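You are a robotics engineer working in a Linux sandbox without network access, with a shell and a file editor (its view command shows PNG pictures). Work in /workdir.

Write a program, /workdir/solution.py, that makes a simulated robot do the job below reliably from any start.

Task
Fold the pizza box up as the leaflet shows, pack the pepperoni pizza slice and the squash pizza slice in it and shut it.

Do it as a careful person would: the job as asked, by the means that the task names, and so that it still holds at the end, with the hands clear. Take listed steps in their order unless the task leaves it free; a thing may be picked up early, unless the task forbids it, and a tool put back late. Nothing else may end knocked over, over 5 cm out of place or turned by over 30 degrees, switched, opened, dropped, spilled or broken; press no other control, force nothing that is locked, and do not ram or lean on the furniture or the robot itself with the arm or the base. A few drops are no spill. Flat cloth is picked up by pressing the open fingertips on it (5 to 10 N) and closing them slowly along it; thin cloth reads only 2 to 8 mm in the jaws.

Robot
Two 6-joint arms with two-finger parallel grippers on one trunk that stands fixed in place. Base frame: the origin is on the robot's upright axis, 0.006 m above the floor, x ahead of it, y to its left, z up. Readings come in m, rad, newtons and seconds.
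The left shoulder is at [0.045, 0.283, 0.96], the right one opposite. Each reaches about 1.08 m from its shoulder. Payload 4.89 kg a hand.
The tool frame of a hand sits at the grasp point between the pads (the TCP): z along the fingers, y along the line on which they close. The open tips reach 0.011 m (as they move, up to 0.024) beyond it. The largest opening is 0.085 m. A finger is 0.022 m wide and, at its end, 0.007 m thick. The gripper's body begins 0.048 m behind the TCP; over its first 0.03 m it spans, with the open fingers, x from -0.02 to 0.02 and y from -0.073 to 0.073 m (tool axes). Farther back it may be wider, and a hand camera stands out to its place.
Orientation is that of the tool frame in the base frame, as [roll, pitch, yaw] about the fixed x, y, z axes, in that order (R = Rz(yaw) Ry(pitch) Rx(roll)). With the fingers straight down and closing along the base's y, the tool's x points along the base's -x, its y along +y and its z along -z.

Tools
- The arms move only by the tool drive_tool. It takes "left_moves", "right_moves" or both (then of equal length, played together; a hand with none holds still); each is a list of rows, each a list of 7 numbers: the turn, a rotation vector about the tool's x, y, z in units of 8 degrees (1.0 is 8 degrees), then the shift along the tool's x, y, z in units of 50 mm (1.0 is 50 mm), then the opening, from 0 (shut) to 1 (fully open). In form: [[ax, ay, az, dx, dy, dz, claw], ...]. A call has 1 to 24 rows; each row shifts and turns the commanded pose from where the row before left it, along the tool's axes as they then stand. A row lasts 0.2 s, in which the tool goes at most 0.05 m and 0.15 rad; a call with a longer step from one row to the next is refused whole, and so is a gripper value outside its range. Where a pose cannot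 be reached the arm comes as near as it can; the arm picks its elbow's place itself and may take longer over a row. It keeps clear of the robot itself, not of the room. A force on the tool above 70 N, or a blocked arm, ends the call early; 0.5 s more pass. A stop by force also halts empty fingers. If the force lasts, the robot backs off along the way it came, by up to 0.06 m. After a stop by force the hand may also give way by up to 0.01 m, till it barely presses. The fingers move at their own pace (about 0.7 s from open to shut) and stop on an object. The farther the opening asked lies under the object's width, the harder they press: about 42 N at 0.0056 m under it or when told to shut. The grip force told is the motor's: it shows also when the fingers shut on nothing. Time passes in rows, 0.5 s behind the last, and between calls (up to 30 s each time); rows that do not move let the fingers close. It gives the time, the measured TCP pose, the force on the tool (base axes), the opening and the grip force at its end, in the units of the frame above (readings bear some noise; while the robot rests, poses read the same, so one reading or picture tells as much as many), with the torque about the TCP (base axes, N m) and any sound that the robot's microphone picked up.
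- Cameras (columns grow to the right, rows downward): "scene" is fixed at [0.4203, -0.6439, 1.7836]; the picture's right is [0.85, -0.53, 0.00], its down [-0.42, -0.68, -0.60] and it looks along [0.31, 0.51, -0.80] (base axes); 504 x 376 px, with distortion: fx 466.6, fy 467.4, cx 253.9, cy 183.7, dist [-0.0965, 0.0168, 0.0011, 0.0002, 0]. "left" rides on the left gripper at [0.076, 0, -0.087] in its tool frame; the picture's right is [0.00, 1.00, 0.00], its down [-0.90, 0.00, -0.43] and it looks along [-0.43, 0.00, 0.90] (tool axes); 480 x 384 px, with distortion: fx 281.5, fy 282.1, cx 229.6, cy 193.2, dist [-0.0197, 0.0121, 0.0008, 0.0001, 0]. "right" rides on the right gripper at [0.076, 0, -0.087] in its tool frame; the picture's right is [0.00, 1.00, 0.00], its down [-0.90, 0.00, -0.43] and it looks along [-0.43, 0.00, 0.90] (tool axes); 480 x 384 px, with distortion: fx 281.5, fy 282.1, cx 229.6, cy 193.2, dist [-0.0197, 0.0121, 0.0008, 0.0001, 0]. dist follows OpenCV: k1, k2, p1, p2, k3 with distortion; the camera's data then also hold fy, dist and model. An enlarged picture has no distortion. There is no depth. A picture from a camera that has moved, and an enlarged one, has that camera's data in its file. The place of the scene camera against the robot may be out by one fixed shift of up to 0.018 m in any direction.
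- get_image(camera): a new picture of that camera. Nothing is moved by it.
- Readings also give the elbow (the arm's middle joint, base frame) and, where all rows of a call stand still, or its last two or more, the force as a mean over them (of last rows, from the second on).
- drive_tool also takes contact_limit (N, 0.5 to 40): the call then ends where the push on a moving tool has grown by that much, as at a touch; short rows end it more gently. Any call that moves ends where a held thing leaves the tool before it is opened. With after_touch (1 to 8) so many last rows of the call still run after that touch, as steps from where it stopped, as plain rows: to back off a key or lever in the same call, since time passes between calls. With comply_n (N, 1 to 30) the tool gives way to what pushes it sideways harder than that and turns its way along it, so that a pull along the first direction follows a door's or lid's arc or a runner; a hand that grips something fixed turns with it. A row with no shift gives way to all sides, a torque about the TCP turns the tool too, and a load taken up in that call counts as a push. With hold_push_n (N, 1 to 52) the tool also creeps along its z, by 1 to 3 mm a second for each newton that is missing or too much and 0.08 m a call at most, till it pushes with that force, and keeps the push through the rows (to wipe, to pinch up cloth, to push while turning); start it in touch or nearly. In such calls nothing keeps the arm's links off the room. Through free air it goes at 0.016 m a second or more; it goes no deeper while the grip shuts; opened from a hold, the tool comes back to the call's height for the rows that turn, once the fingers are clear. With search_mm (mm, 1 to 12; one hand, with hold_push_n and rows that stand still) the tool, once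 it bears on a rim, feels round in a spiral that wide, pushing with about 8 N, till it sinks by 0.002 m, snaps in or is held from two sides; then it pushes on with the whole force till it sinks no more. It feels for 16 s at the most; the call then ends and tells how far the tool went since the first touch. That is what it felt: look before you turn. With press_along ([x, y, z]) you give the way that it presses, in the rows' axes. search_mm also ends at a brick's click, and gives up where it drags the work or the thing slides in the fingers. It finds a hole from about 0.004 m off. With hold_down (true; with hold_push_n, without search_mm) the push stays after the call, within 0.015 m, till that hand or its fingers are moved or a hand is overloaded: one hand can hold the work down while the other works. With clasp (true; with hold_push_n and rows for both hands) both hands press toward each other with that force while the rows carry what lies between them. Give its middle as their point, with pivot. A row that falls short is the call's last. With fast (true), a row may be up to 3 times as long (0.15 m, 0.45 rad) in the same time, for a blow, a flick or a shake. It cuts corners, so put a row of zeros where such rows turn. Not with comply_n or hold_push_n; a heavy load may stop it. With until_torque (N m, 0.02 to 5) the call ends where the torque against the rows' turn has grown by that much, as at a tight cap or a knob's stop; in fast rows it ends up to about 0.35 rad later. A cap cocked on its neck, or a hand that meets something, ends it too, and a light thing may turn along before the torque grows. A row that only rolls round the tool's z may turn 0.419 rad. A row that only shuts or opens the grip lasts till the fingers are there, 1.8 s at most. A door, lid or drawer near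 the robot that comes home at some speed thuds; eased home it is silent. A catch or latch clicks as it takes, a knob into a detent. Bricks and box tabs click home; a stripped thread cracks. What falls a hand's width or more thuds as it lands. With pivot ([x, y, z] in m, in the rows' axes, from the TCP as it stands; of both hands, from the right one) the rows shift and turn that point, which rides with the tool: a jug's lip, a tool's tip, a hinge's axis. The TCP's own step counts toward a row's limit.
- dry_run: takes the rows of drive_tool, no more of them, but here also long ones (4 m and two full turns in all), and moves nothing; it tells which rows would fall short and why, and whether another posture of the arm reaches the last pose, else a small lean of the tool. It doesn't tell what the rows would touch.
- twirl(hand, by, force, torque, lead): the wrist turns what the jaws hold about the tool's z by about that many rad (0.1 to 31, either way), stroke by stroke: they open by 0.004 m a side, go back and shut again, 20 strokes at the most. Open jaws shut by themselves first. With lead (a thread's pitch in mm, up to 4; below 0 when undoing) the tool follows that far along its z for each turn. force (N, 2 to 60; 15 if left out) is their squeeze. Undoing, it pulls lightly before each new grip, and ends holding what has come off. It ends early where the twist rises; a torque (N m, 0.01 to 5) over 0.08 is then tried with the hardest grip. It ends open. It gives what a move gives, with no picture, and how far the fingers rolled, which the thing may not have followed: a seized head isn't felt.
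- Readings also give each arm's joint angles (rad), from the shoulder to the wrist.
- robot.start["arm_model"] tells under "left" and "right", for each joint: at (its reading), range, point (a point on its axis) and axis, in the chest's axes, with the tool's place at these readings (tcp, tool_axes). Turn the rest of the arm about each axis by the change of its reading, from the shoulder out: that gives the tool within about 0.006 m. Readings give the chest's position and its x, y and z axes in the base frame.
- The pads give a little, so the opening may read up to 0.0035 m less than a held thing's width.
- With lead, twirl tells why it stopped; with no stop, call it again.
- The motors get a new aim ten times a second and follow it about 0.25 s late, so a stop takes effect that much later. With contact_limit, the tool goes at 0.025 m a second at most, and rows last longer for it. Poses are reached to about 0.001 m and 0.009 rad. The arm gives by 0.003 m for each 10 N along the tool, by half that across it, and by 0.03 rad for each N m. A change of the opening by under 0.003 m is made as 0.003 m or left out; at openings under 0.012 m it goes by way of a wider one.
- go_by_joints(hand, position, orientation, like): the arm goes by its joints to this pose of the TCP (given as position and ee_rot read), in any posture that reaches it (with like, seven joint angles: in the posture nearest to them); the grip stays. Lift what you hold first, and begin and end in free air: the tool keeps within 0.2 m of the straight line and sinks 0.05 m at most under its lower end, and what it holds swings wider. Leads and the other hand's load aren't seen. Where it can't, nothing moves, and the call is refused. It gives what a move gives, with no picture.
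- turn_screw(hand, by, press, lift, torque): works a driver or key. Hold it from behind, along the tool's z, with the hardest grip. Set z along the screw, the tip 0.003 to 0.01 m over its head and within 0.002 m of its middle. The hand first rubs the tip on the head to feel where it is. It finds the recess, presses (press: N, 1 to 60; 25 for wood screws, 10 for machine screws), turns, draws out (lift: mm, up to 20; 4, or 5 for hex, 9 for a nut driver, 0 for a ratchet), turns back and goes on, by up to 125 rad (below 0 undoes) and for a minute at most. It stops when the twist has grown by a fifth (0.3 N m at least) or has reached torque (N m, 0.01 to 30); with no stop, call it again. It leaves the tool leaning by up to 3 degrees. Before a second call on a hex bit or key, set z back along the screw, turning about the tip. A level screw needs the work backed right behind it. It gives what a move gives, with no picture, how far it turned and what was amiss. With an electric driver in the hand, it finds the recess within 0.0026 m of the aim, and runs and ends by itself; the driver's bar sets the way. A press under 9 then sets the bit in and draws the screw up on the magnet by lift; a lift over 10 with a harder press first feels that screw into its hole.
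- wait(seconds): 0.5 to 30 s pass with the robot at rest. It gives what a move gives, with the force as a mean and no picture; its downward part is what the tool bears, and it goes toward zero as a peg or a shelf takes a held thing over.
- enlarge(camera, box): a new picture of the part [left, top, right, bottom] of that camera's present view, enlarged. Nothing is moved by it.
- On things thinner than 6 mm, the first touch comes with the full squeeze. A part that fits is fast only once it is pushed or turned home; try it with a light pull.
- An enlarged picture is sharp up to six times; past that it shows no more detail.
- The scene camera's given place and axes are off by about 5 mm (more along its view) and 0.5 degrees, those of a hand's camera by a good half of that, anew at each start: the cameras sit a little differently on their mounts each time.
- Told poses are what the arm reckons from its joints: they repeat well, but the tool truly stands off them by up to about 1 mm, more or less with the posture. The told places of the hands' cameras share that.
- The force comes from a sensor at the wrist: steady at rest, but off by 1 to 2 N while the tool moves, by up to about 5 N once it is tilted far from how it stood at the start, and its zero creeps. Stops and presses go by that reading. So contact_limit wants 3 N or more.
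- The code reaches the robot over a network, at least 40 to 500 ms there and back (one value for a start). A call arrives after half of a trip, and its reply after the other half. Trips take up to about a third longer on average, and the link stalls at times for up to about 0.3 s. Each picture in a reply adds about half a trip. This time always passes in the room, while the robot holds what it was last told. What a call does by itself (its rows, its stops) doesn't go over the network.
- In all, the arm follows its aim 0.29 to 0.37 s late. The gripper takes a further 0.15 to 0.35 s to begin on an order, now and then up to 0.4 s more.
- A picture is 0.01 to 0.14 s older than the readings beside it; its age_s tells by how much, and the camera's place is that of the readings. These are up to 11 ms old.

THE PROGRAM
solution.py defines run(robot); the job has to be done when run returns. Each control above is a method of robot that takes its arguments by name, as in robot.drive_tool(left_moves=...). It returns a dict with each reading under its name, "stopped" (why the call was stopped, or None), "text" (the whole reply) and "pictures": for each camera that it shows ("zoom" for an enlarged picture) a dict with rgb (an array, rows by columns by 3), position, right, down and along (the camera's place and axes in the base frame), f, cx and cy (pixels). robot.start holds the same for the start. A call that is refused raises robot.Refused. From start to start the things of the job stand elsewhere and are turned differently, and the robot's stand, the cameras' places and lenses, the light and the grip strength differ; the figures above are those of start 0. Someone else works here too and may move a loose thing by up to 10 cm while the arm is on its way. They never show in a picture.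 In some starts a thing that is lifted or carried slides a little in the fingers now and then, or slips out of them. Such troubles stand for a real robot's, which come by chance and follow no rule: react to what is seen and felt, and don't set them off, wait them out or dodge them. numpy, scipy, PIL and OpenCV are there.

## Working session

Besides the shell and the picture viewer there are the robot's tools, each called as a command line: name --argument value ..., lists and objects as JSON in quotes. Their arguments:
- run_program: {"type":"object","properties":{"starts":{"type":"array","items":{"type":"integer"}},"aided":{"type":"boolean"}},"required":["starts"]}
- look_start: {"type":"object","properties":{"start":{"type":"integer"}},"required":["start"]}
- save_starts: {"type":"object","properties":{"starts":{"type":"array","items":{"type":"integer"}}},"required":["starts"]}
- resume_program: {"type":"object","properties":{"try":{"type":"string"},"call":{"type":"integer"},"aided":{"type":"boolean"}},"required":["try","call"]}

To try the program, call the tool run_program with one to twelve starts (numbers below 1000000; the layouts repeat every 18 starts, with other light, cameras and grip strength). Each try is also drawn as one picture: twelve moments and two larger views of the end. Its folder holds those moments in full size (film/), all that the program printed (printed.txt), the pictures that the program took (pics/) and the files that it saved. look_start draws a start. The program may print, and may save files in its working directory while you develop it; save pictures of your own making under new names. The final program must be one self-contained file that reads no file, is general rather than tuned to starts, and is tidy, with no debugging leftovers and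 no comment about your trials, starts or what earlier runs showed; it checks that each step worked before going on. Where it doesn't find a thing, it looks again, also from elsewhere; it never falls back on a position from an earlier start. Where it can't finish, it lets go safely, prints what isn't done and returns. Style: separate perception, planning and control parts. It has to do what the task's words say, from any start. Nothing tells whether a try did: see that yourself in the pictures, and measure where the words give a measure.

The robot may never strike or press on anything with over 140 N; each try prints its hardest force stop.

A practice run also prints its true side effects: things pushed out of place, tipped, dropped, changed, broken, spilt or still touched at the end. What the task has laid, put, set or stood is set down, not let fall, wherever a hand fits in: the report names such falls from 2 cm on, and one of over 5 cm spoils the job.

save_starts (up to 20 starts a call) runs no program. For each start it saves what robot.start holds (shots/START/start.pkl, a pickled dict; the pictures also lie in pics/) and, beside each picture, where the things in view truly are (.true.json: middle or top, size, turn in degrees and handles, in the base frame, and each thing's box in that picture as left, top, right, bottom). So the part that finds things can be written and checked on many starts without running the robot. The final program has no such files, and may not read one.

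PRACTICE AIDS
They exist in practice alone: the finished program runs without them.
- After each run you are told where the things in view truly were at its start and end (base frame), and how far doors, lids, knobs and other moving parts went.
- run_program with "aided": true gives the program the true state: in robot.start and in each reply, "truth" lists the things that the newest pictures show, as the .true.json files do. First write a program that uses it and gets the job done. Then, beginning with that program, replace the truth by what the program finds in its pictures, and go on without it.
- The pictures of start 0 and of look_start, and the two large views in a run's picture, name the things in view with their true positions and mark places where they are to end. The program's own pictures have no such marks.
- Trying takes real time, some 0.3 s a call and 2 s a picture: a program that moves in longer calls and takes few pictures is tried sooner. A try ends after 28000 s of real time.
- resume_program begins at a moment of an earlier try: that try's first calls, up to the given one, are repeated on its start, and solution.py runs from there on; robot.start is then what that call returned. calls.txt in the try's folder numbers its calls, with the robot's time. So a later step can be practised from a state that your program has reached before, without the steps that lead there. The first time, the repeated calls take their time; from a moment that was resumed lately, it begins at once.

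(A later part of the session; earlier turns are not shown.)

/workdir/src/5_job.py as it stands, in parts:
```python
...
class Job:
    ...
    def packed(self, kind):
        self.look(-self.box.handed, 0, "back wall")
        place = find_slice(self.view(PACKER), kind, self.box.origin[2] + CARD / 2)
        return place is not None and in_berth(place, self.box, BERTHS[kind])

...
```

run_program --starts '[109,128,148,167,187,207,228,249,268,287]'

```text
start 109: the program ran to its end; ended at 669 s after 282 calls; force stops 0; side effects: none; picture: runs/055_start109/film.png
truly, at the start (base frame, m): pizza box middle [0.854, -0.035, 0.743], turned 30.0 degrees; pepperoni pizza slice middle [0.896, -0.441, 0.761], turned -7.0 degrees; pizza box inside top [0.853, -0.033, 0.744], turned 30.0 degrees; squash pizza slice middle [0.915, -0.343, 0.761], turned -14.0 degrees; pizza box left lid wing middle [0.651, 0.113, 0.743], turned to 0.0 degrees (shut 90.0, open 0.0); pizza box left back ear middle [0.7, 0.01, 0.743], turned to 0.0 degrees (shut 90.0, open 0.0); pizza box lid flap middle [0.687, 0.253, 0.743], turned to 0.0 degrees (shut 90.0, open 0.0); pizza box lid middle [0.74, 0.161, 0.743], turned to -0.0 degrees (shut 90.0, open 0.0); pizza box back wall middle [0.796, 0.065, 0.743], turned to -0.0 degrees (shut 90.0, open 0.0); serving board middle [0.905, -0.392, 0.746], turned -11.0 degrees; pizza box left front ear middle [0.817, -0.192, 0.743], turned to -0.0 degrees (shut 90.0, open 0.0); pizza box left side middle [0.758, -0.09, 0.743], turned to 0.0 degrees (shut 90.0, open 0.0); pizza box right lid wing middle [0.826, 0.214, 0.743], turned to 0.0 degrees (shut 90.0, open 0.0)
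truly, at the end (base frame, m): pizza box middle [0.806, -0.004, 0.743], turned -3.0 degrees; pizza box lid middle [0.807, 0.004, 0.791], turned to 92.2 degrees (shut 90.0, open 0.0); pizza box wall top middle [0.802, -0.092, 0.791], turned to 91.5 degrees (shut 90.0, open 0.0); pizza box left lid wing middle [0.727, 0.004, 0.773], turned to 95.9 degrees (shut 90.0, open 0.0); pizza box lid flap middle [0.803, -0.084, 0.772], turned to 87.4 degrees (shut 90.0, open 0.0); pizza box left side middle [0.721, 0.0, 0.767], turned to 91.6 degrees (shut 90.0, open 0.0); pizza box inner wall middle [0.803, -0.088, 0.767], turned to 87.7 degrees (shut 90.0, open 0.0); pizza box front wall middle [0.802, -0.095, 0.767], turned to 89.4 degrees (shut 90.0, open 0.0); pizza box right lid wing middle [0.887, -0.003, 0.773], turned to 93.2 degrees (shut 90.0, open 0.0); pizza box left back ear middle [0.752, 0.087, 0.766], turned to 89.5 degrees (shut 90.0, open 0.0); pizza box back wall middle [0.811, 0.089, 0.767], turned to 87.4 degrees (shut 90.0, open 0.0); pizza box right side middle [0.892, -0.007, 0.767], turned to 91.5 degrees (shut 90.0, open 0.0)
truly, parts that move: pizza box left lid wing turns from 90 (shut) to 0 (open) degrees: 0 at the start, 0 to 163.3 on the way, 95.9 at the end; pizza box left back ear turns from 90 (shut) to 0 (open) degrees: 0 at the start, -72.8 to 159.8 on the way, 89.5 at the end; pizza box lid flap turns from 90 (shut) to 0 (open) degrees: 0 at the start, 0 to 133 on the way, 87.4 at the end; pizza box lid turns from 90 (shut) to 0 (open) degrees: -0 at the start, -9 to 92.8 on the way, 92.2 at the end; pizza box back wall turns from 90 (shut) to 0 (open) degrees: -0 at the start, -0 to 90.6 on the way, 87.4 at the end; pizza box left front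 ear turns from 90 (shut) to 0 (open) degrees: -0 at the start, -72.8 to 150.4 on the way, 89.6 at the end; pizza box left side turns from 90 (shut) to 0 (open) degrees: 0 at the start, 0 to 159.1 on the way, 91.6 at the end; pizza box right lid wing turns from 90 (shut) to 0 (open) degrees: 0 at the start, 0 to 159.2 on the way, 93.2 at the end
The box is folded, packed and shut.

start 128: the program ran to its end; ended at 697 s after 270 calls; force stops 0; side effects: none; picture: runs/055_start128/film.png
truly, at the start (base frame, m): pizza box middle [0.754, -0.165, 0.745], turned 10.0 degrees; pepperoni pizza slice middle [0.842, -0.444, 0.763], turned 175.0 degrees; pizza box inside top [0.753, -0.163, 0.746], turned 10.0 degrees; squash pizza slice middle [0.826, -0.542, 0.763], turned 168.0 degrees; pizza box left lid wing middle [0.616, 0.045, 0.745], turned to 0.0 degrees (shut 90.0, open 0.0); pizza box lid middle [0.716, 0.059, 0.745], turned to 0.0 degrees (shut 90.0, open 0.0); pizza box left back ear middle [0.625, -0.069, 0.745], turned to 0.0 degrees (shut 90.0, open 0.0); pizza box lid flap middle [0.698, 0.163, 0.745], turned to 0.0 degrees (shut 90.0, open 0.0); pizza box back wall middle [0.734, -0.05, 0.745], turned to -0.0 degrees (shut 90.0, open 0.0); pizza box right lid wing middle [0.815, 0.078, 0.745], turned to 0.0 degrees (shut 90.0, open 0.0); pizza box left front ear middle [0.664, -0.299, 0.745], turned to -0.0 degrees (shut 90.0, open 0.0); pizza box right back ear middle [0.843, -0.033, 0.745], turned to 0.0 degrees (shut 90.0, open 0.0); pizza box left side middle [0.644, -0.183, 0.745], turned to 0.0 degrees (shut 90.0, open 0.0); pizza box inner wall middle [0.782, -0.332, 0.745], turned to 0.0 degrees (shut 90.0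, open 0.0); serving board middle [0.834, -0.493, 0.748], turned 171.0 degrees; pizza box wall top middle [0.777, -0.306, 0.745], turned to -0.0 degrees (shut 90.0, open 0.0)
truly, at the end (base frame, m): pizza box middle [0.685, -0.1, 0.745], turned -2.0 degrees; pizza box inside top [0.685, -0.098, 0.746], turned -2.0 degrees; pizza box lid middle [0.685, -0.093, 0.793], turned to 92.6 degrees (shut 90.0, open 0.0); pizza box wall top middle [0.681, -0.188, 0.793], turned to 92.6 degrees (shut 90.0, open 0.0); pizza box left lid wing middle [0.605, -0.093, 0.774], turned to 95.4 degrees (shut 90.0, open 0.0); pizza box lid flap middle [0.681, -0.18, 0.773], turned to 87.0 degrees (shut 90.0, open 0.0); pizza box right lid wing middle [0.765, -0.099, 0.774], turned to 94.4 degrees (shut 90.0, open 0.0); pizza box left side middle [0.599, -0.096, 0.769], turned to 91.6 degrees (shut 90.0, open 0.0); pizza box inner wall middle [0.681, -0.185, 0.769], turned to 86.6 degrees (shut 90.0, open 0.0); pizza box right side middle [0.77, -0.104, 0.769], turned to 91.4 degrees (shut 90.0, open 0.0); pizza box front wall middle [0.681, -0.192, 0.769], turned to 89.4 degrees (shut 90.0, open 0.0); pizza box back wall middle [0.688, -0.007, 0.769], turned to 87.4 degrees (shut 90.0, open 0.0); pizza box left back ear middle [0.629, -0.009, 0.768], turned to 89.9 degrees (shut 90.0, open 0.0); pizza box leaflet middle [1.08, -0.004, 0.876], turned -83.0 degrees
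truly, parts that move: pizza box left lid wing turns from 90 (shut) to 0 (open) degrees: 0 at the start, 0 to 162.1 on the way, 95.4 at the end; pizza box lid turns from 90 (shut) to 0 (open) degrees: 0 at the start, -7.8 to 92.9 on the way, 92.6 at the end; pizza box left back ear turns from 90 (shut) to 0 (open) degrees: 0 at the start, -69.3 to 158.7 on the way, 89.9 at the end; pizza box lid flap turns from 90 (shut) to 0 (open) degrees: 0 at the start, 0 to 132.3 on the way, 87 at the end; pizza box back wall turns from 90 (shut) to 0 (open) degrees: -0 at the start, -0 to 90.6 on the way, 87.4 at the end; pizza box right lid wing turns from 90 (shut) to 0 (open) degrees: 0 at the start, 0 to 160.6 on the way, 94.4 at the end; pizza box left front ear turns from 90 (shut) to 0 (open) degrees: -0 at the start, -69.3 to 145.5 on the way, 89.6 at the end; pizza box right back ear turns from 90 (shut) to 0 (open) degrees: 0 at the start, -70.5 to 162.3 on the way, 90.3 at the end
The box is folded, packed and shut.

start 148: the program ran to its end; ended at 669 s after 281 calls; force stops 0; side effects: none; picture: runs/055_start148/film.png
truly, at the start (base frame, m): pizza box middle [0.779, -0.059, 0.732], turned -27.0 degrees; pepperoni pizza slice middle [0.869, -0.412, 0.75], turned -108.0 degrees; pizza box inside top [0.78, -0.058, 0.733], turned -27.0 degrees; squash pizza slice middle [0.962, -0.449, 0.75], turned -115.0 degrees; pizza box left side middle [0.681, -0.009, 0.732], turned to 0.0 degrees (shut 90.0, open 0.0); pizza box left back ear middle [0.734, 0.094, 0.732], turned to 0.0 degrees (shut 90.0, open 0.0); pizza box left front ear middle [0.627, -0.113, 0.732], turned to -0.0 degrees (shut 90.0, open 0.0); serving board middle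 [0.916, -0.431, 0.735], turned -112.0 degrees; pizza box inner wall middle [0.702, -0.21, 0.732], turned to 0.0 degrees (shut 90.0, open 0.0); pizza box left lid wing middle [0.795, 0.191, 0.732], turned to 0.0 degrees (shut 90.0, open 0.0); pizza box back wall middle [0.832, 0.044, 0.732], turned to -0.0 degrees (shut 90.0, open 0.0); pizza box front wall middle [0.727, -0.162, 0.732], turned to -0.0 degrees (shut 90.0, open 0.0); pizza box wall top middle [0.714, -0.187, 0.732], turned to -0.0 degrees (shut 90.0, open 0.0); pizza box right front ear middle [0.824, -0.214, 0.732], turned to -0.0 degrees (shut 90.0, open 0.0); pizza box lid middle [0.883, 0.142, 0.732], turned to 0.0 degrees (shut 90.0, open 0.0)
truly, at the end (base frame, m): pizza box middle [0.741, -0.057, 0.732], turned -3.0 degrees; pizza box inside top [0.741, -0.056, 0.733], turned -3.0 degrees; pizza box lid middle [0.742, -0.05, 0.78], turned to 92.4 degrees (shut 90.0, open 0.0); pizza box wall top middle [0.737, -0.146, 0.78], turned to 92.9 degrees (shut 90.0, open 0.0); pizza box left lid wing middle [0.661, -0.049, 0.762], turned to 93.9 degrees (shut 90.0, open 0.0); pizza box lid flap middle [0.737, -0.138, 0.761], turned to 87.1 degrees (shut 90.0, open 0.0); pizza box right lid wing middle [0.822, -0.058, 0.762], turned to 94.4 degrees (shut 90.0, open 0.0); pizza box left side middle [0.656, -0.053, 0.756], turned to 91.6 degrees (shut 90.0, open 0.0); pizza box inner wall middle [0.737, -0.142, 0.756], turned to 86.3 degrees (shut 90.0, open 0.0); pizza box right side middle [0.827, -0.062, 0.756], turned to 91.4 degrees (shut 90.0, open 0.0); pizza box front wall middle [0.737, -0.149, 0.756], turned to 89.4 degrees (shut 90.0, open 0.0); pizza box back wall middle [0.746, 0.035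, 0.756], turned to 87.4 degrees (shut 90.0, open 0.0); pizza box left back ear middle [0.687, 0.034, 0.755], turned to 90.0 degrees (shut 90.0, open 0.0)
truly, parts that move: pizza box left side turns from 90 (shut) to 0 (open) degrees: 0 at the start, 0 to 158.3 on the way, 91.6 at the end; pizza box left back ear turns from 90 (shut) to 0 (open) degrees: 0 at the start, -70.4 to 160.3 on the way, 90 at the end; pizza box left front ear turns from 90 (shut) to 0 (open) degrees: -0 at the start, -70.5 to 148.8 on the way, 89.6 at the end; pizza box inner wall turns from 90 (shut) to 0 (open) degrees: 0 at the start, -3.8 to 108.5 on the way, 86.3 at the end; pizza box left lid wing turns from 90 (shut) to 0 (open) degrees: 0 at the start, 0 to 161.2 on the way, 93.9 at the end; pizza box back wall turns from 90 (shut) to 0 (open) degrees: -0 at the start, -0 to 90.6 on the way, 87.4 at the end; pizza box front wall turns from 90 (shut) to 0 (open) degrees: -0 at the start, -0 to 90.6 on the way, 89.4 at the end; pizza box wall top turns from 90 (shut) to 0 (open) degrees: -0 at the start, -4.9 to 97.7 on the way, 92.9 at the end
The box is folded, packed and shut.

start 167: the program ran to its end; ended at 634 s after 273 calls; force stops 0; side effects: none; picture: runs/055_start167/film.png
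truly, at the start (base frame, m): pizza box middle [0.759, -0.118, 0.747], turned 3.0 degrees; pepperoni pizza slice middle [0.913, -0.395, 0.765], turned -154.0 degrees; pizza box inside top [0.759, -0.116, 0.748], turned 3.0 degrees; squash pizza slice middle [0.949, -0.488, 0.765], turned -161.0 degrees; pizza box left back ear middle [0.643, -0.009, 0.747], turned to 0.0 degrees (shut 90.0, open 0.0); pizza box left front ear middle [0.655, -0.241, 0.747], turned to -0.0 degrees (shut 90.0, open 0.0); pizza box left lid wing middle [0.646, 0.106, 0.747], turned to 0.0 degrees (shut 90.0, open 0.0); pizza box inner wall middle [0.768, -0.288, 0.747], turned to 0.0 degrees (shut 90.0, open 0.0); pizza box left side middle [0.648, -0.124, 0.747], turned to 0.0 degrees (shut 90.0, open 0.0); pizza box wall top middle [0.767, -0.261, 0.747], turned to -0.0 degrees (shut 90.0, open 0.0); pizza box back wall middle [0.753, -0.002, 0.747], turned to -0.0 degrees (shut 90.0, open 0.0); pizza box lid middle [0.747, 0.108, 0.747], turned to 0.0 degrees (shut 90.0, open 0.0); pizza box front wall middle [0.765, -0.234, 0.747], turned to -0.0 degrees (shut 90.0, open 0.0); pizza box lid flap middle [0.741, 0.214, 0.747], turned to 0.0 degrees (shut 90.0, open 0.0); pizza box right lid wing middle [0.847, 0.116, 0.747], turned to 0.0 degrees (shut 90.0, open 0.0); serving board middle [0.931, -0.442, 0.75], turned -158.0 degrees
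truly, at the end (base frame, m): pizza box middle [0.739, -0.063, 0.747], turned -6.0 degrees; pizza box inside top [0.739, -0.061, 0.748], turned -6.0 degrees; pizza box lid middle [0.74, -0.056, 0.795], turned to 92.3 degrees (shut 90.0, open 0.0); pizza box wall top middle [0.73, -0.151, 0.795], turned to 91.7 degrees (shut 90.0, open 0.0); pizza box left lid wing middle [0.66, -0.051, 0.777], turned to 96.0 degrees (shut 90.0, open 0.0); pizza box lid flap middle [0.731, -0.143, 0.776], turned to 87.2 degrees (shut 90.0, open 0.0); pizza box right lid wing middle [0.819, -0.068, 0.776], turned to 95.2 degrees (shut 90.0, open 0.0); pizza box left side middle [0.654, -0.054, 0.771], turned to 91.6 degrees (shut 90.0, open 0.0); pizza box inner wall middle [0.73, -0.147, 0.771], turned to 87.4 degrees (shut 90.0, open 0.0); pizza box front wall middle [0.73, -0.154, 0.771], turned to 89.4 degrees (shut 90.0, open 0.0); pizza box right side middle [0.825, -0.072, 0.771], turned to 91.5 degrees (shut 90.0, open 0.0); pizza box back wall middle [0.749, 0.029, 0.771], turned to 87.4 degrees (shut 90.0, open 0.0); pizza box left back ear middle [0.69, 0.031, 0.77], turned to 89.8 degrees (shut 90.0, open 0.0)
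truly, parts that move: pizza box left back ear turns from 90 (shut) to 0 (open) degrees: 0 at the start, -71.9 to 159.7 on the way, 89.8 at the end; pizza box left front ear turns from 90 (shut) to 0 (open) degrees: -0 at the start, -72 to 147.7 on the way, 89.6 at the end; pizza box left lid wing turns from 90 (shut) to 0 (open) degrees: 0 at the start, 0 to 163.4 on the way, 96 at the end; pizza box inner wall turns from 90 (shut) to 0 (open) degrees: 0 at the start, 0 to 109.1 on the way, 87.4 at the end; pizza box left side turns from 90 (shut) to 0 (open) degrees: 0 at the start, 0 to 158.8 on the way, 91.6 at the end; pizza box wall top turns from 90 (shut) to 0 (open) degrees: -0 at the start, -0 to 97.8 on the way, 91.7 at the end; pizza box back wall turns from 90 (shut) to 0 (open) degrees: -0 at the start, -0 to 90.6 on the way, 87.4 at the end; pizza box lid turns from 90 (shut) to 0 (open) degrees: 0 at the start, -7.2 to 93 on the way, 92.3 at the end
The box is folded, packed and shut.

start 187: the program ran to its end; ended at 652 s after 280 calls; force stops 0; side effects: none; picture: runs/055_start187/film.png
truly, at the start (base frame, m): pizza box middle [0.744, -0.083, 0.743], turned 6.0 degrees; pepperoni pizza slice middle [0.945, -0.298, 0.762], turned 172.0 degrees; pizza box inside top [0.744, -0.082, 0.745], turned 6.0 degrees; squash pizza slice middle [0.925, -0.396, 0.762], turned 165.0 degrees; pizza box left lid wing middle [0.619, 0.134, 0.743], turned to 0.0 degrees (shut 90.0, open 0.0); pizza box left back ear middle [0.622, 0.019, 0.743], turned to 0.0 degrees (shut 90.0, open 0.0); pizza box lid middle [0.72, 0.142, 0.743], turned to 0.0 degrees (shut 90.0, open 0.0); pizza box back wall middle [0.732, 0.032, 0.743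], turned to -0.0 degrees (shut 90.0, open 0.0); pizza box left side middle [0.634, -0.095, 0.743], turned to 0.0 degrees (shut 90.0, open 0.0); pizza box left front ear middle [0.647, -0.212, 0.743], turned to -0.0 degrees (shut 90.0, open 0.0); pizza box lid flap middle [0.708, 0.247, 0.743], turned to 0.0 degrees (shut 90.0, open 0.0); pizza box right lid wing middle [0.82, 0.155, 0.743], turned to 0.0 degrees (shut 90.0, open 0.0); pizza box inner wall middle [0.762, -0.253, 0.743], turned to 0.0 degrees (shut 90.0, open 0.0); pizza box right back ear middle [0.841, 0.043, 0.743], turned to 0.0 degrees (shut 90.0, open 0.0); pizza box wall top middle [0.759, -0.226, 0.743], turned to -0.0 degrees (shut 90.0, open 0.0); pizza box front wall middle [0.756, -0.199, 0.743], turned to -0.0 degrees (shut 90.0, open 0.0)
truly, at the end (base frame, m): pizza box middle [0.711, -0.079, 0.743], turned 1.0 degrees; pizza box inside top [0.711, -0.078, 0.745], turned 1.0 degrees; pizza box lid middle [0.711, -0.072, 0.793], turned to 91.9 degrees (shut 90.0, open 0.0); pizza box wall top middle [0.713, -0.168, 0.791], turned to 91.2 degrees (shut 90.0, open 0.0); pizza box left lid wing middle [0.63, -0.077, 0.774], turned to 92.7 degrees (shut 90.0, open 0.0); pizza box lid flap middle [0.712, -0.16, 0.774], turned to 87.6 degrees (shut 90.0, open 0.0); pizza box right lid wing middle [0.792, -0.074, 0.774], turned to 93.5 degrees (shut 90.0, open 0.0); pizza box left side middle [0.625, -0.081, 0.768], turned to 91.6 degrees (shut 90.0, open 0.0); pizza box inner wall middle [0.713, -0.164, 0.768], turned to 88.0 degrees (shut 90.0, open 0.0); pizza box right side middle [0.797, -0.078, 0.768], turned to 91.5 degrees (shut 90.0, open 0.0); pizza box front wall middle [0.713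, -0.171, 0.768], turned to 89.4 degrees (shut 90.0, open 0.0); pizza box back wall middle [0.709, 0.013, 0.768], turned to 87.3 degrees (shut 90.0, open 0.0); pizza box left back ear middle [0.65, 0.008, 0.767], turned to 89.5 degrees (shut 90.0, open 0.0); pizza box leaflet middle [1.081, 0.003, 0.875], turned -94.0 degrees; serving board middle [0.934, -0.347, 0.747], turned 168.0 degrees
truly, parts that move: pizza box left lid wing turns from 90 (shut) to 0 (open) degrees: 0 at the start, 0 to 159.1 on the way, 92.7 at the end; pizza box left back ear turns from 90 (shut) to 0 (open) degrees: 0 at the start, -69.7 to 159.3 on the way, 89.5 at the end; pizza box lid turns from 90 (shut) to 0 (open) degrees: 0 at the start, -7.7 to 92.5 on the way, 91.9 at the end; pizza box back wall turns from 90 (shut) to 0 (open) degrees: -0 at the start, -0 to 90.5 on the way, 87.3 at the end; pizza box left side turns from 90 (shut) to 0 (open) degrees: 0 at the start, 0 to 158.1 on the way, 91.6 at the end; pizza box left front ear turns from 90 (shut) to 0 (open) degrees: -0 at the start, -69.8 to 146.2 on the way, 89.6 at the end; pizza box lid flap turns from 90 (shut) to 0 (open) degrees: 0 at the start, 0 to 134.3 on the way, 87.6 at the end; pizza box right lid wing turns from 90 (shut) to 0 (open) degrees: 0 at the start, 0 to 159.8 on the way, 93.5 at the end
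The box is folded, packed and shut.

start 207: the program ran to its end; ended at 685 s after 285 calls; force stops 0; side effects: none; picture: runs/055_start207/film.png
truly, at the start (base frame, m): pizza box middle [0.777, -0.021, 0.749], turned -3.0 degrees; pepperoni pizza slice middle [0.956, -0.338, 0.768], turned 164.0 degrees; pizza box inside top [0.777, -0.019, 0.751], turned -3.0 degrees; squash pizza slice middle [0.923, -0.433, 0.768], turned 157.0 degrees; pizza box left side middle [0.666, -0.015, 0.749], turned to 0.0 degrees (shut 90.0, open 0.0); pizza box left back ear middle [0.672, 0.1, 0.749], turned to 0.0 degrees (shut 90.0, open 0.0); pizza box left front ear middle [0.661, -0.132, 0.749], turned to -0.0 degrees (shut 90.0, open 0.0); pizza box left lid wing middle [0.687, 0.214, 0.749], turned to 0.0 degrees (shut 90.0, open 0.0); pizza box back wall middle [0.783, 0.095, 0.749], turned to -0.0 degrees (shut 90.0, open 0.0); pizza box front wall middle [0.771, -0.136, 0.749], turned to -0.0 degrees (shut 90.0, open 0.0); pizza box lid middle [0.788, 0.205, 0.749], turned to 0.0 degrees (shut 90.0, open 0.0); pizza box wall top middle [0.77, -0.164, 0.749], turned to -0.0 degrees (shut 90.0, open 0.0); pizza box inner wall middle [0.769, -0.19, 0.749], turned to 0.0 degrees (shut 90.0, open 0.0); pizza box right side middle [0.887, -0.026, 0.749], turned to 0.0 degrees (shut 90.0, open 0.0); pizza box right back ear middle [0.893, 0.089, 0.749], turned to 0.0 degrees (shut 90.0, open 0.0)
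truly, at the end (base frame, m): pizza box middle [0.733, -0.021, 0.749], turned 7.0 degrees; pizza box inside top [0.733, -0.02, 0.751], turned 7.0 degrees; pizza box lid middle [0.732, -0.014, 0.798], turned to 92.4 degrees (shut 90.0, open 0.0); pizza box wall top middle [0.745, -0.109, 0.797], turned to 92.7 degrees (shut 90.0, open 0.0); pizza box left lid wing middle [0.654, -0.028, 0.779], turned to 97.1 degrees (shut 90.0, open 0.0); pizza box lid flap middle [0.744, -0.101, 0.778], turned to 87.2 degrees (shut 90.0, open 0.0); pizza box right lid wing middle [0.813, -0.007, 0.779], turned to 94.8 degrees (shut 90.0, open 0.0); pizza box left side middle [0.648, -0.033, 0.774], turned to 91.6 degrees (shut 90.0, open 0.0); pizza box inner wall middle [0.744, -0.105, 0.774], turned to 86.4 degrees (shut 90.0, open 0.0); pizza box right side middle [0.818, -0.01, 0.774], turned to 91.4 degrees (shut 90.0, open 0.0); pizza box front wall middle [0.745, -0.113, 0.774], turned to 89.4 degrees (shut 90.0, open 0.0); pizza box back wall middle [0.721, 0.07, 0.774], turned to 87.4 degrees (shut 90.0, open 0.0); pizza box left back ear middle [0.663, 0.059, 0.773], turned to 89.7 degrees (shut 90.0, open 0.0)
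truly, parts that move: pizza box left side turns from 90 (shut) to 0 (open) degrees: 0 at the start, 0 to 158.1 on the way, 91.6 at the end; pizza box left back ear turns from 90 (shut) to 0 (open) degrees: 0 at the start, -69.6 to 160.4 on the way, 89.7 at the end; pizza box left front ear turns from 90 (shut) to 0 (open) degrees: -0 at the start, -69.7 to 146.5 on the way, 89.6 at the end; pizza box left lid wing turns from 90 (shut) to 0 (open) degrees: 0 at the start, 0 to 165.3 on the way, 97.1 at the end; pizza box back wall turns from 90 (shut) to 0 (open) degrees: -0 at the start, -0 to 90.6 on the way, 87.4 at the end; pizza box front wall turns from 90 (shut) to 0 (open) degrees: -0 at the start, -0 to 90.6 on the way, 89.4 at the end; pizza box lid turns from 90 (shut) to 0 (open) degrees: 0 at the start, -6.5 to 92.8 on the way, 92.4 at the end; pizza box wall top turns from 90 (shut) to 0 (open) degrees: -0 at the start, -5.9 to 97.9 on the way, 92.7 at the end
The box is folded, packed and shut.

start 228: the program ran to its end; ended at 721 s after 296 calls; force stops 0; side effects: none; picture: runs/055_start228/film.png
truly, at the start (base frame, m): pizza box middle [0.864, -0.084, 0.749], turned 35.0 degrees; pepperoni pizza slice middle [0.77, -0.372, 0.767], turned -124.0 degrees; pizza box inside top [0.863, -0.083, 0.75], turned 35.0 degrees; squash pizza slice middle [0.849, -0.434, 0.767], turned -131.0 degrees; pizza box left lid wing middle [0.651, 0.047, 0.749], turned to 0.0 degrees (shut 90.0, open 0.0); pizza box lid flap middle [0.675, 0.189, 0.749], turned to 0.0 degrees (shut 90.0, open 0.0); pizza box lid middle [0.735, 0.102, 0.749], turned to -0.0 degrees (shut 90.0, open 0.0); pizza box left back ear middle [0.708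, -0.052, 0.749], turned to 0.0 degrees (shut 90.0, open 0.0); pizza box back wall middle [0.798, 0.011, 0.749], turned to -0.0 degrees (shut 90.0, open 0.0); pizza box right lid wing middle [0.816, 0.162, 0.749], turned to 0.0 degrees (shut 90.0, open 0.0)
truly, at the end (base frame, m): pizza box middle [0.756, -0.047, 0.749], turned -4.0 degrees; pizza box inside top [0.756, -0.045, 0.75], turned -4.0 degrees; pizza box lid middle [0.756, -0.04, 0.797], turned to 92.6 degrees (shut 90.0, open 0.0); pizza box wall top middle [0.75, -0.135, 0.797], turned to 91.5 degrees (shut 90.0, open 0.0); pizza box left lid wing middle [0.677, -0.038, 0.778], turned to 97.9 degrees (shut 90.0, open 0.0); pizza box lid flap middle [0.751, -0.127, 0.777], turned to 87.0 degrees (shut 90.0, open 0.0); pizza box right lid wing middle [0.836, -0.048, 0.778], turned to 96.6 degrees (shut 90.0, open 0.0); pizza box left side middle [0.67, -0.042, 0.773], turned to 91.5 degrees (shut 90.0, open 0.0); pizza box inner wall middle [0.75, -0.132, 0.773], turned to 87.6 degrees (shut 90.0, open 0.0); pizza box right side middle [0.841, -0.052, 0.773], turned to 91.5 degrees (shut 90.0, open 0.0); pizza box front wall middle [0.75, -0.139, 0.773], turned to 89.4 degrees (shut 90.0, open 0.0); pizza box back wall middle [0.762, 0.046, 0.773], turned to 87.5 degrees (shut 90.0, open 0.0); pizza box left back ear middle [0.702, 0.044, 0.772], turned to 91.5 degrees (shut 90.0, open 0.0)
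truly, parts that move: pizza box left lid wing turns from 90 (shut) to 0 (open) degrees: 0 at the start, 0 to 166.5 on the way, 97.9 at the end; pizza box lid flap turns from 90 (shut) to 0 (open) degrees: 0 at the start, 0 to 136.6 on the way, 87 at the end; pizza box lid turns from 90 (shut) to 0 (open) degrees: -0 at the start, -7.6 to 92.8 on the way, 92.6 at the end; pizza box left back ear turns from 90 (shut) to 0 (open) degrees: 0 at the start, -71.1 to 162.6 on the way, 91.5 at the end; pizza box back wall turns from 90 (shut) to 0 (open) degrees: -0 at the start, -0 to 90.7 on the way, 87.5 at the end; pizza box right lid wing turns from 90 (shut) to 0 (open) degrees: 0 at the start, 0 to 164.5 on the way, 96.6 at the end; pizza box left side turns from 90 (shut) to 0 (open) degrees: 0 at the start, 0 to 158.5 on the way, 91.5 at the end; pizza box left front ear turns from 90 (shut) to 0 (open) degrees: -0 at the start, -71.2 to 148.2 on the way, 89.6 at the end
The box is folded, packed and shut.

start 249: the program ran to its end; ended at 699 s after 273 calls; force stops 0; side effects: none; picture: runs/055_start249/film.png
truly, at the start (base frame, m): pizza box middle [0.741, 0.014, 0.749], turned 16.0 degrees; pepperoni pizza slice middle [0.863, -0.304, 0.768], turned -86.0 degrees; pizza box inside top [0.74, 0.015, 0.751], turned 16.0 degrees; squash pizza slice middle [0.963, -0.305, 0.768], turned -93.0 degrees; pizza box left back ear middle [0.603, 0.095, 0.749], turned to 0.0 degrees (shut 90.0, open 0.0); pizza box left lid wing middle [0.582, 0.207, 0.749], turned to 0.0 degrees (shut 90.0, open 0.0); pizza box left side middle [0.634, -0.016, 0.749], turned to 0.0 degrees (shut 90.0, open 0.0); pizza box left front ear middle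 [0.666, -0.129, 0.749], turned to -0.0 degrees (shut 90.0, open 0.0); pizza box back wall middle [0.709, 0.125, 0.749], turned to -0.0 degrees (shut 90.0, open 0.0); pizza box lid middle [0.679, 0.231, 0.749], turned to 0.0 degrees (shut 90.0, open 0.0); pizza box inner wall middle [0.787, -0.15, 0.749], turned to 0.0 degrees (shut 90.0, open 0.0); serving board middle [0.913, -0.305, 0.753], turned -90.0 degrees; pizza box wall top middle [0.779, -0.124, 0.749], turned to -0.0 degrees (shut 90.0, open 0.0); pizza box front wall middle [0.772, -0.098, 0.749], turned to -0.0 degrees (shut 90.0, open 0.0); pizza box lid flap middle [0.651, 0.333, 0.749], turned to 0.0 degrees (shut 90.0, open 0.0); pizza box right back ear middle [0.816, 0.154, 0.749], turned to 0.0 degrees (shut 90.0, open 0.0)
truly, at the end (base frame, m): pizza box middle [0.713, 0.009, 0.749], turned 7.0 degrees; pizza box inside top [0.713, 0.011, 0.751], turned 7.0 degrees; pizza box lid middle [0.712, 0.016, 0.798], turned to 92.4 degrees (shut 90.0, open 0.0); pizza box wall top middle [0.724, -0.079, 0.797], turned to 90.3 degrees (shut 90.0, open 0.0); pizza box left lid wing middle [0.633, 0.003, 0.779], turned to 95.4 degrees (shut 90.0, open 0.0); pizza box lid flap middle [0.723, -0.071, 0.778], turned to 87.2 degrees (shut 90.0, open 0.0); pizza box right lid wing middle [0.793, 0.022, 0.779], turned to 94.4 degrees (shut 90.0, open 0.0); pizza box left side middle [0.628, -0.001, 0.773], turned to 91.6 degrees (shut 90.0, open 0.0); pizza box inner wall middle [0.723, -0.075, 0.774], turned to 88.9 degrees (shut 90.0, open 0.0); pizza box right side middle [0.798, 0.019, 0.773], turned to 91.4 degrees (shut 90.0, open 0.0); pizza box front wall middle [0.724, -0.082, 0.773], turned to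 89.4 degrees (shut 90.0, open 0.0); pizza box back wall middle [0.702, 0.101, 0.773], turned to 87.4 degrees (shut 90.0, open 0.0); pizza box left back ear middle [0.644, 0.09, 0.772], turned to 89.5 degrees (shut 90.0, open 0.0)
truly, parts that move: pizza box left back ear turns from 90 (shut) to 0 (open) degrees: 0 at the start, -68.6 to 157.5 on the way, 89.5 at the end; pizza box left lid wing turns from 90 (shut) to 0 (open) degrees: 0 at the start, 0 to 161.9 on the way, 95.4 at the end; pizza box left side turns from 90 (shut) to 0 (open) degrees: 0 at the start, 0 to 157.8 on the way, 91.6 at the end; pizza box left front ear turns from 90 (shut) to 0 (open) degrees: -0 at the start, -68.6 to 144.5 on the way, 89.6 at the end; pizza box back wall turns from 90 (shut) to 0 (open) degrees: -0 at the start, -0 to 90.6 on the way, 87.4 at the end; pizza box lid turns from 90 (shut) to 0 (open) degrees: 0 at the start, -8.4 to 92.8 on the way, 92.4 at the end; pizza box inner wall turns from 90 (shut) to 0 (open) degrees: 0 at the start, -3 to 109.2 on the way, 88.9 at the end; pizza box wall top turns from 90 (shut) to 0 (open) degrees: -0 at the start, -3.5 to 97.8 on the way, 90.3 at the end
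The box is folded, packed and shut.

start 268: the program ran to its end; ended at 694 s after 278 calls; force stops 0; side effects: none; picture: runs/055_start268/film.png
truly, at the start (base frame, m): pizza box middle [0.799, 0.129, 0.748], turned -12.0 degrees; pepperoni pizza slice middle [0.949, -0.234, 0.766], turned -47.0 degrees; pizza box inside top [0.799, 0.13, 0.749], turned -12.0 degrees; squash pizza slice middle [1.027, -0.172, 0.766], turned -54.0 degrees; pizza box left back ear middle [0.714, 0.264, 0.748], turned to 0.0 degrees (shut 90.0, open 0.0); pizza box left side middle [0.691, 0.151, 0.748], turned to 0.0 degrees (shut 90.0, open 0.0); pizza box left lid wing middle [0.747, 0.374, 0.748], turned to 0.0 degrees (shut 90.0, open 0.0); pizza box back wall middle [0.823, 0.242, 0.748], turned to -0.0 degrees (shut 90.0, open 0.0); pizza box lid middle [0.845, 0.35, 0.748], turned to 0.0 degrees (shut 90.0, open 0.0); pizza box left front ear middle [0.667, 0.036, 0.748], turned to -0.0 degrees (shut 90.0, open 0.0); pizza box lid flap middle [0.867, 0.454, 0.748], turned to 0.0 degrees (shut 90.0, open 0.0); pizza box front wall middle [0.776, 0.015, 0.748], turned to -0.0 degrees (shut 90.0, open 0.0); pizza box right back ear middle [0.931, 0.219, 0.748], turned to 0.0 degrees (shut 90.0, open 0.0); pizza box wall top middle [0.77, -0.012, 0.748], turned to -0.0 degrees (shut 90.0, open 0.0)
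truly, at the end (base frame, m): pizza box middle [0.77, 0.125, 0.748], turned 6.0 degrees; pizza box lid middle [0.769, 0.132, 0.796], turned to 92.3 degrees (shut 90.0, open 0.0); pizza box wall top middle [0.779, 0.037, 0.796], turned to 92.9 degrees (shut 90.0, open 0.0); pizza box left lid wing middle [0.689, 0.12, 0.778], turned to 94.2 degrees (shut 90.0, open 0.0); pizza box left side middle [0.685, 0.115, 0.772], turned to 91.6 degrees (shut 90.0, open 0.0); pizza box lid flap middle [0.778, 0.045, 0.777], turned to 87.3 degrees (shut 90.0, open 0.0); pizza box inner wall middle [0.779, 0.04, 0.772], turned to 86.2 degrees (shut 90.0, open 0.0); pizza box front wall middle [0.78, 0.033, 0.772], turned to 89.4 degrees (shut 90.0, open 0.0); pizza box left back ear middle [0.702, 0.206, 0.771], turned to 89.5 degrees (shut 90.0, open 0.0); pizza box right lid wing middle [0.85, 0.137, 0.778], turned to 92.8 degrees (shut 90.0, open 0.0); pizza box back wall middle [0.76, 0.217, 0.772], turned to 87.4 degrees (shut 90.0, open 0.0); pizza box right side middle [0.855, 0.134, 0.772], turned to 91.4 degrees (shut 90.0, open 0.0)
truly, parts that move: pizza box left back ear turns from 90 (shut) to 0 (open) degrees: 0 at the start, -69.2 to 158.1 on the way, 89.5 at the end; pizza box left side turns from 90 (shut) to 0 (open) degrees: 0 at the start, 0 to 158 on the way, 91.6 at the end; pizza box left lid wing turns from 90 (shut) to 0 (open) degrees: 0 at the start, 0 to 161.4 on the way, 94.2 at the end; pizza box back wall turns from 90 (shut) to 0 (open) degrees: -0 at the start, -0 to 90.6 on the way, 87.4 at the end; pizza box lid turns from 90 (shut) to 0 (open) degrees: 0 at the start, -7.8 to 92.9 on the way, 92.3 at the end; pizza box left front ear turns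 from 90 (shut) to 0 (open) degrees: -0 at the start, -69.3 to 147.8 on the way, 89.6 at the end; pizza box lid flap turns from 90 (shut) to 0 (open) degrees: 0 at the start, 0 to 133 on the way, 87.3 at the end; pizza box front wall turns from 90 (shut) to 0 (open) degrees: -0 at the start, -0 to 90.6 on the way, 89.4 at the end
The box is folded, packed and shut.

start 287: the program ran to its end; ended at 772 s after 283 calls; force stops 0; side effects: none; picture: runs/055_start287/film.png
truly, at the start (base frame, m): pizza box middle [0.77, 0.101, 0.741], turned -152.0 degrees; pepperoni pizza slice middle [0.788, -0.427, 0.759], turned 52.0 degrees; pizza box inside top [0.77, 0.1, 0.742], turned -152.0 degrees; squash pizza slice middle [0.713, -0.361, 0.759], turned 45.0 degrees; pizza box right front ear middle [0.617, 0.153, 0.741], turned to -0.0 degrees (shut 90.0, open 0.0); pizza box right side middle [0.672, 0.05, 0.741], turned to 0.0 degrees (shut 90.0, open 0.0); pizza box inner wall middle [0.69, 0.252, 0.741], turned to 0.0 degrees (shut 90.0, open 0.0); pizza box wall top middle [0.703, 0.228, 0.741], turned to -0.0 degrees (shut 90.0, open 0.0); pizza box front wall middle [0.715, 0.204, 0.741], turned to -0.0 degrees (shut 90.0, open 0.0); serving board middle [0.75, -0.394, 0.744], turned 48.0 degrees; pizza box right back ear middle [0.726, -0.052, 0.741], turned to 0.0 degrees (shut 90.0, open 0.0); pizza box left front ear middle [0.812, 0.257, 0.741], turned to -0.0 degrees (shut 90.0, open 0.0); pizza box back wall middle [0.824, -0.001, 0.741], turned to -0.0 degrees (shut 90.0, open 0.0); pizza box left side middle [0.867, 0.153, 0.741], turned to 0.0 degrees (shut 90.0, open 0.0); pizza box right lid wing middle [0.788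, -0.148, 0.741], turned to 0.0 degrees (shut 90.0, open 0.0)
truly, at the end (base frame, m): pizza box middle [0.68, 0.101, 0.741], turned 176.0 degrees; pizza box inside top [0.68, 0.099, 0.742], turned 176.0 degrees; pizza box lid middle [0.679, 0.094, 0.789], turned to 92.7 degrees (shut 90.0, open 0.0); pizza box wall top middle [0.685, 0.189, 0.789], turned to 93.5 degrees (shut 90.0, open 0.0); pizza box right lid wing middle [0.599, 0.102, 0.77], turned to 93.7 degrees (shut 90.0, open 0.0); pizza box lid flap middle [0.685, 0.181, 0.769], turned to 87.0 degrees (shut 90.0, open 0.0); pizza box right side middle [0.594, 0.106, 0.765], turned to 91.6 degrees (shut 90.0, open 0.0); pizza box inner wall middle [0.685, 0.185, 0.765], turned to 85.7 degrees (shut 90.0, open 0.0); pizza box left side middle [0.765, 0.096, 0.765], turned to 91.5 degrees (shut 90.0, open 0.0); pizza box back wall middle [0.674, 0.008, 0.765], turned to 87.5 degrees (shut 90.0, open 0.0); pizza box front wall middle [0.685, 0.193, 0.765], turned to 89.4 degrees (shut 90.0, open 0.0); serving board middle [0.751, -0.394, 0.744], turned 48.0 degrees
truly, parts that move: pizza box right front ear turns from 90 (shut) to 0 (open) degrees: -0 at the start, -68.9 to 145.5 on the way, 89.6 at the end; pizza box right side turns from 90 (shut) to 0 (open) degrees: 0 at the start, 0 to 157.8 on the way, 91.6 at the end; pizza box inner wall turns from 90 (shut) to 0 (open) degrees: 0 at the start, -9.8 to 109 on the way, 85.7 at the end; pizza box wall top turns from 90 (shut) to 0 (open) degrees: -0 at the start, -11.4 to 97.9 on the way, 93.5 at the end; pizza box front wall turns from 90 (shut) to 0 (open) degrees: -0 at the start, -0 to 90.6 on the way, 89.4 at the end; pizza box right back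 ear turns from 90 (shut) to 0 (open) degrees: 0 at the start, -68.9 to 160.2 on the way, 91.2 at the end; pizza box left front ear turns from 90 (shut) to 0 (open) degrees: -0 at the start, -72.5 to 149.8 on the way, 89.6 at the end; pizza box back wall turns from 90 (shut) to 0 (open) degrees: -0 at the start, -0 to 90.7 on the way, 87.5 at the end
The box is folded, packed and shut.
```

```bash
cd /workdir; python3 - <<'E'
import glob,cv2,numpy as np,json
tiles=[]
for d in sorted(glob.glob('runs/055*')):
    P=sorted(glob.glob(d+'/pics/*.png')); calls=[l.split() for l in open(d+'/calls.txt')]
    g=[int(c[0]) for c in calls if c[-1]=='get_image']
    print(d,len(P),len(g),np.diff(g[-30:]).tolist())
    im=cv2.imread(P[-3]); im=cv2.resize(im,(380,304)); cv2.putText(im,d[-3:],(5,22),0,.7,(0,255,255),2); tiles.append(im)
cv2.imwrite('/tmp/packed.png',np.vstack([np.hstack(tiles[:5]),np.hstack(tiles[5:])]))
E
```

```text
runs/055_start109 60 57 [11, 15, 8, 7, 8, 7, 6, 5, 1, 2, 2, 2, 4, 8, 5, 1, 1, 1, 2, 2, 2, 2, 4, 8, 5, 1, 1, 22, 4]
runs/055_start128 56 53 [26, 11, 15, 8, 7, 8, 7, 6, 5, 1, 2, 2, 2, 4, 8, 5, 1, 1, 1, 2, 2, 2, 4, 8, 5, 1, 1, 22, 4]
runs/055_start148 59 56 [28, 11, 15, 8, 7, 7, 7, 6, 5, 1, 2, 2, 2, 4, 8, 5, 1, 1, 1, 2, 2, 2, 4, 9, 5, 1, 1, 22, 4]
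runs/055_start167 56 53 [26, 11, 15, 8, 7, 8, 7, 6, 5, 1, 2, 2, 2, 4, 9, 5, 1, 1, 1, 2, 2, 2, 4, 9, 5, 1, 1, 22, 4]
runs/055_start187 59 56 [8, 7, 7, 7, 6, 5, 1, 2, 2, 2, 6, 2, 2, 4, 8, 5, 1, 1, 1, 2, 2, 2, 4, 8, 5, 1, 1, 22, 4]
runs/055_start207 60 57 [29, 11, 15, 8, 7, 8, 7, 6, 5, 1, 2, 2, 2, 4, 8, 5, 1, 1, 1, 2, 2, 2, 4, 8, 5, 1, 1, 22, 4]
runs/055_start228 64 61 [29, 11, 15, 8, 7, 8, 7, 6, 5, 1, 2, 2, 2, 4, 7, 5, 1, 1, 1, 2, 2, 2, 4, 9, 5, 1, 1, 22, 4]
runs/055_start249 56 53 [27, 11, 15, 8, 7, 8, 7, 6, 5, 1, 2, 2, 2, 4, 8, 5, 1, 1, 1, 2, 2, 2, 4, 9, 5, 1, 1, 23, 4]
runs/055_start268 58 55 [15, 7, 7, 7, 7, 6, 5, 1, 2, 2, 2, 4, 9, 5, 1, 1, 1, 2, 2, 4, 2, 2, 4, 8, 5, 1, 1, 22, 4]
runs/055_start287 60 57 [26, 11, 15, 8, 7, 7, 7, 6, 5, 1, 2, 2, 2, 4, 9, 5, 1, 1, 1, 2, 2, 2, 4, 8, 5, 1, 3, 22, 4]
```

View /tmp/packed.png

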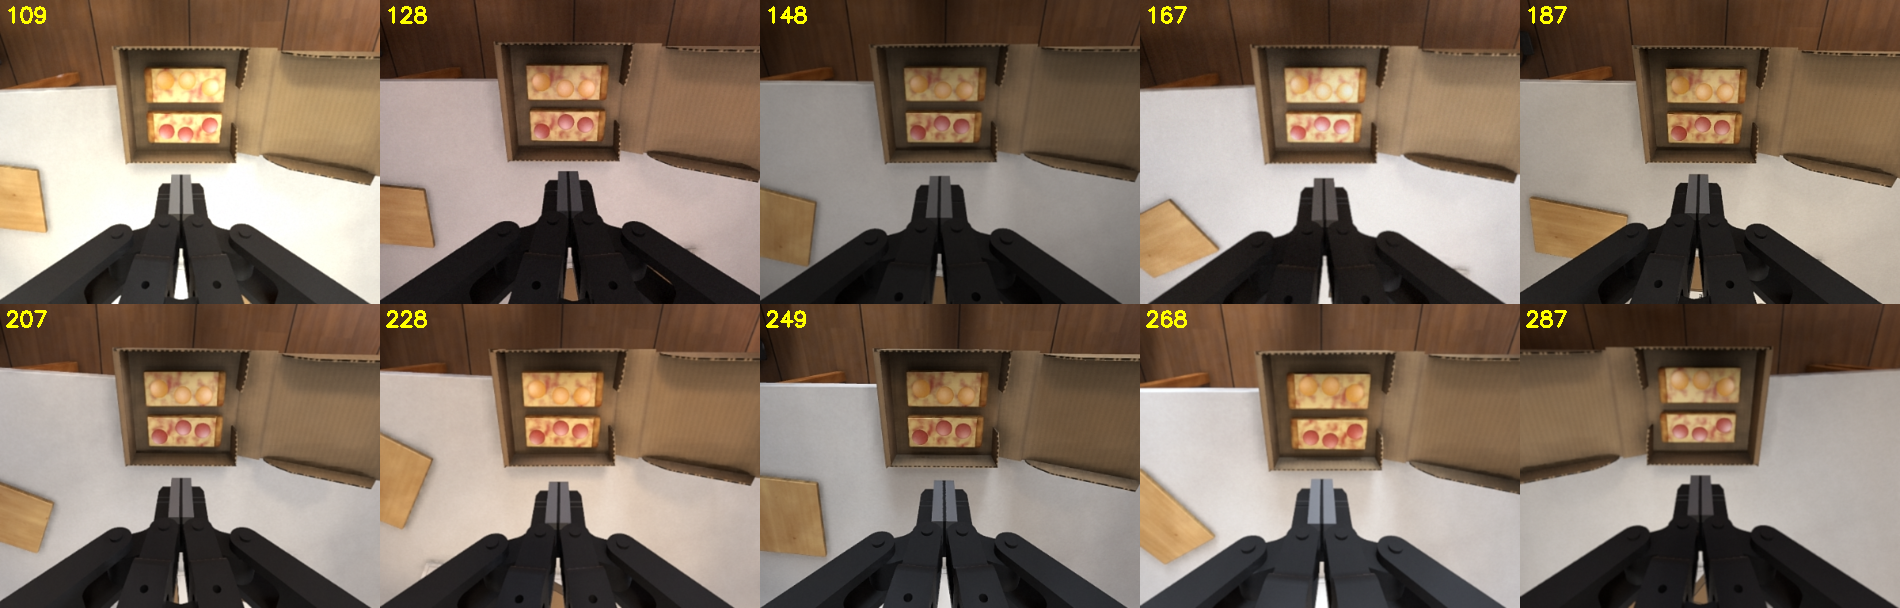

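```bash
cd /workdir && wc solution.py && cmp solution.py backup_v1/solution_v2.py && ls runs | tail -15 && cat runs/055_start187/printed.txt | head -50
```

```text
 1479  8594 67625 solution.py
053_start57
053_start60
053_start70
053_start71
054_start55
055_start109
055_start128
055_start148
055_start167
055_start187
055_start207
055_start228
055_start249
055_start268
055_start287
The box is folded, packed and shut.
```

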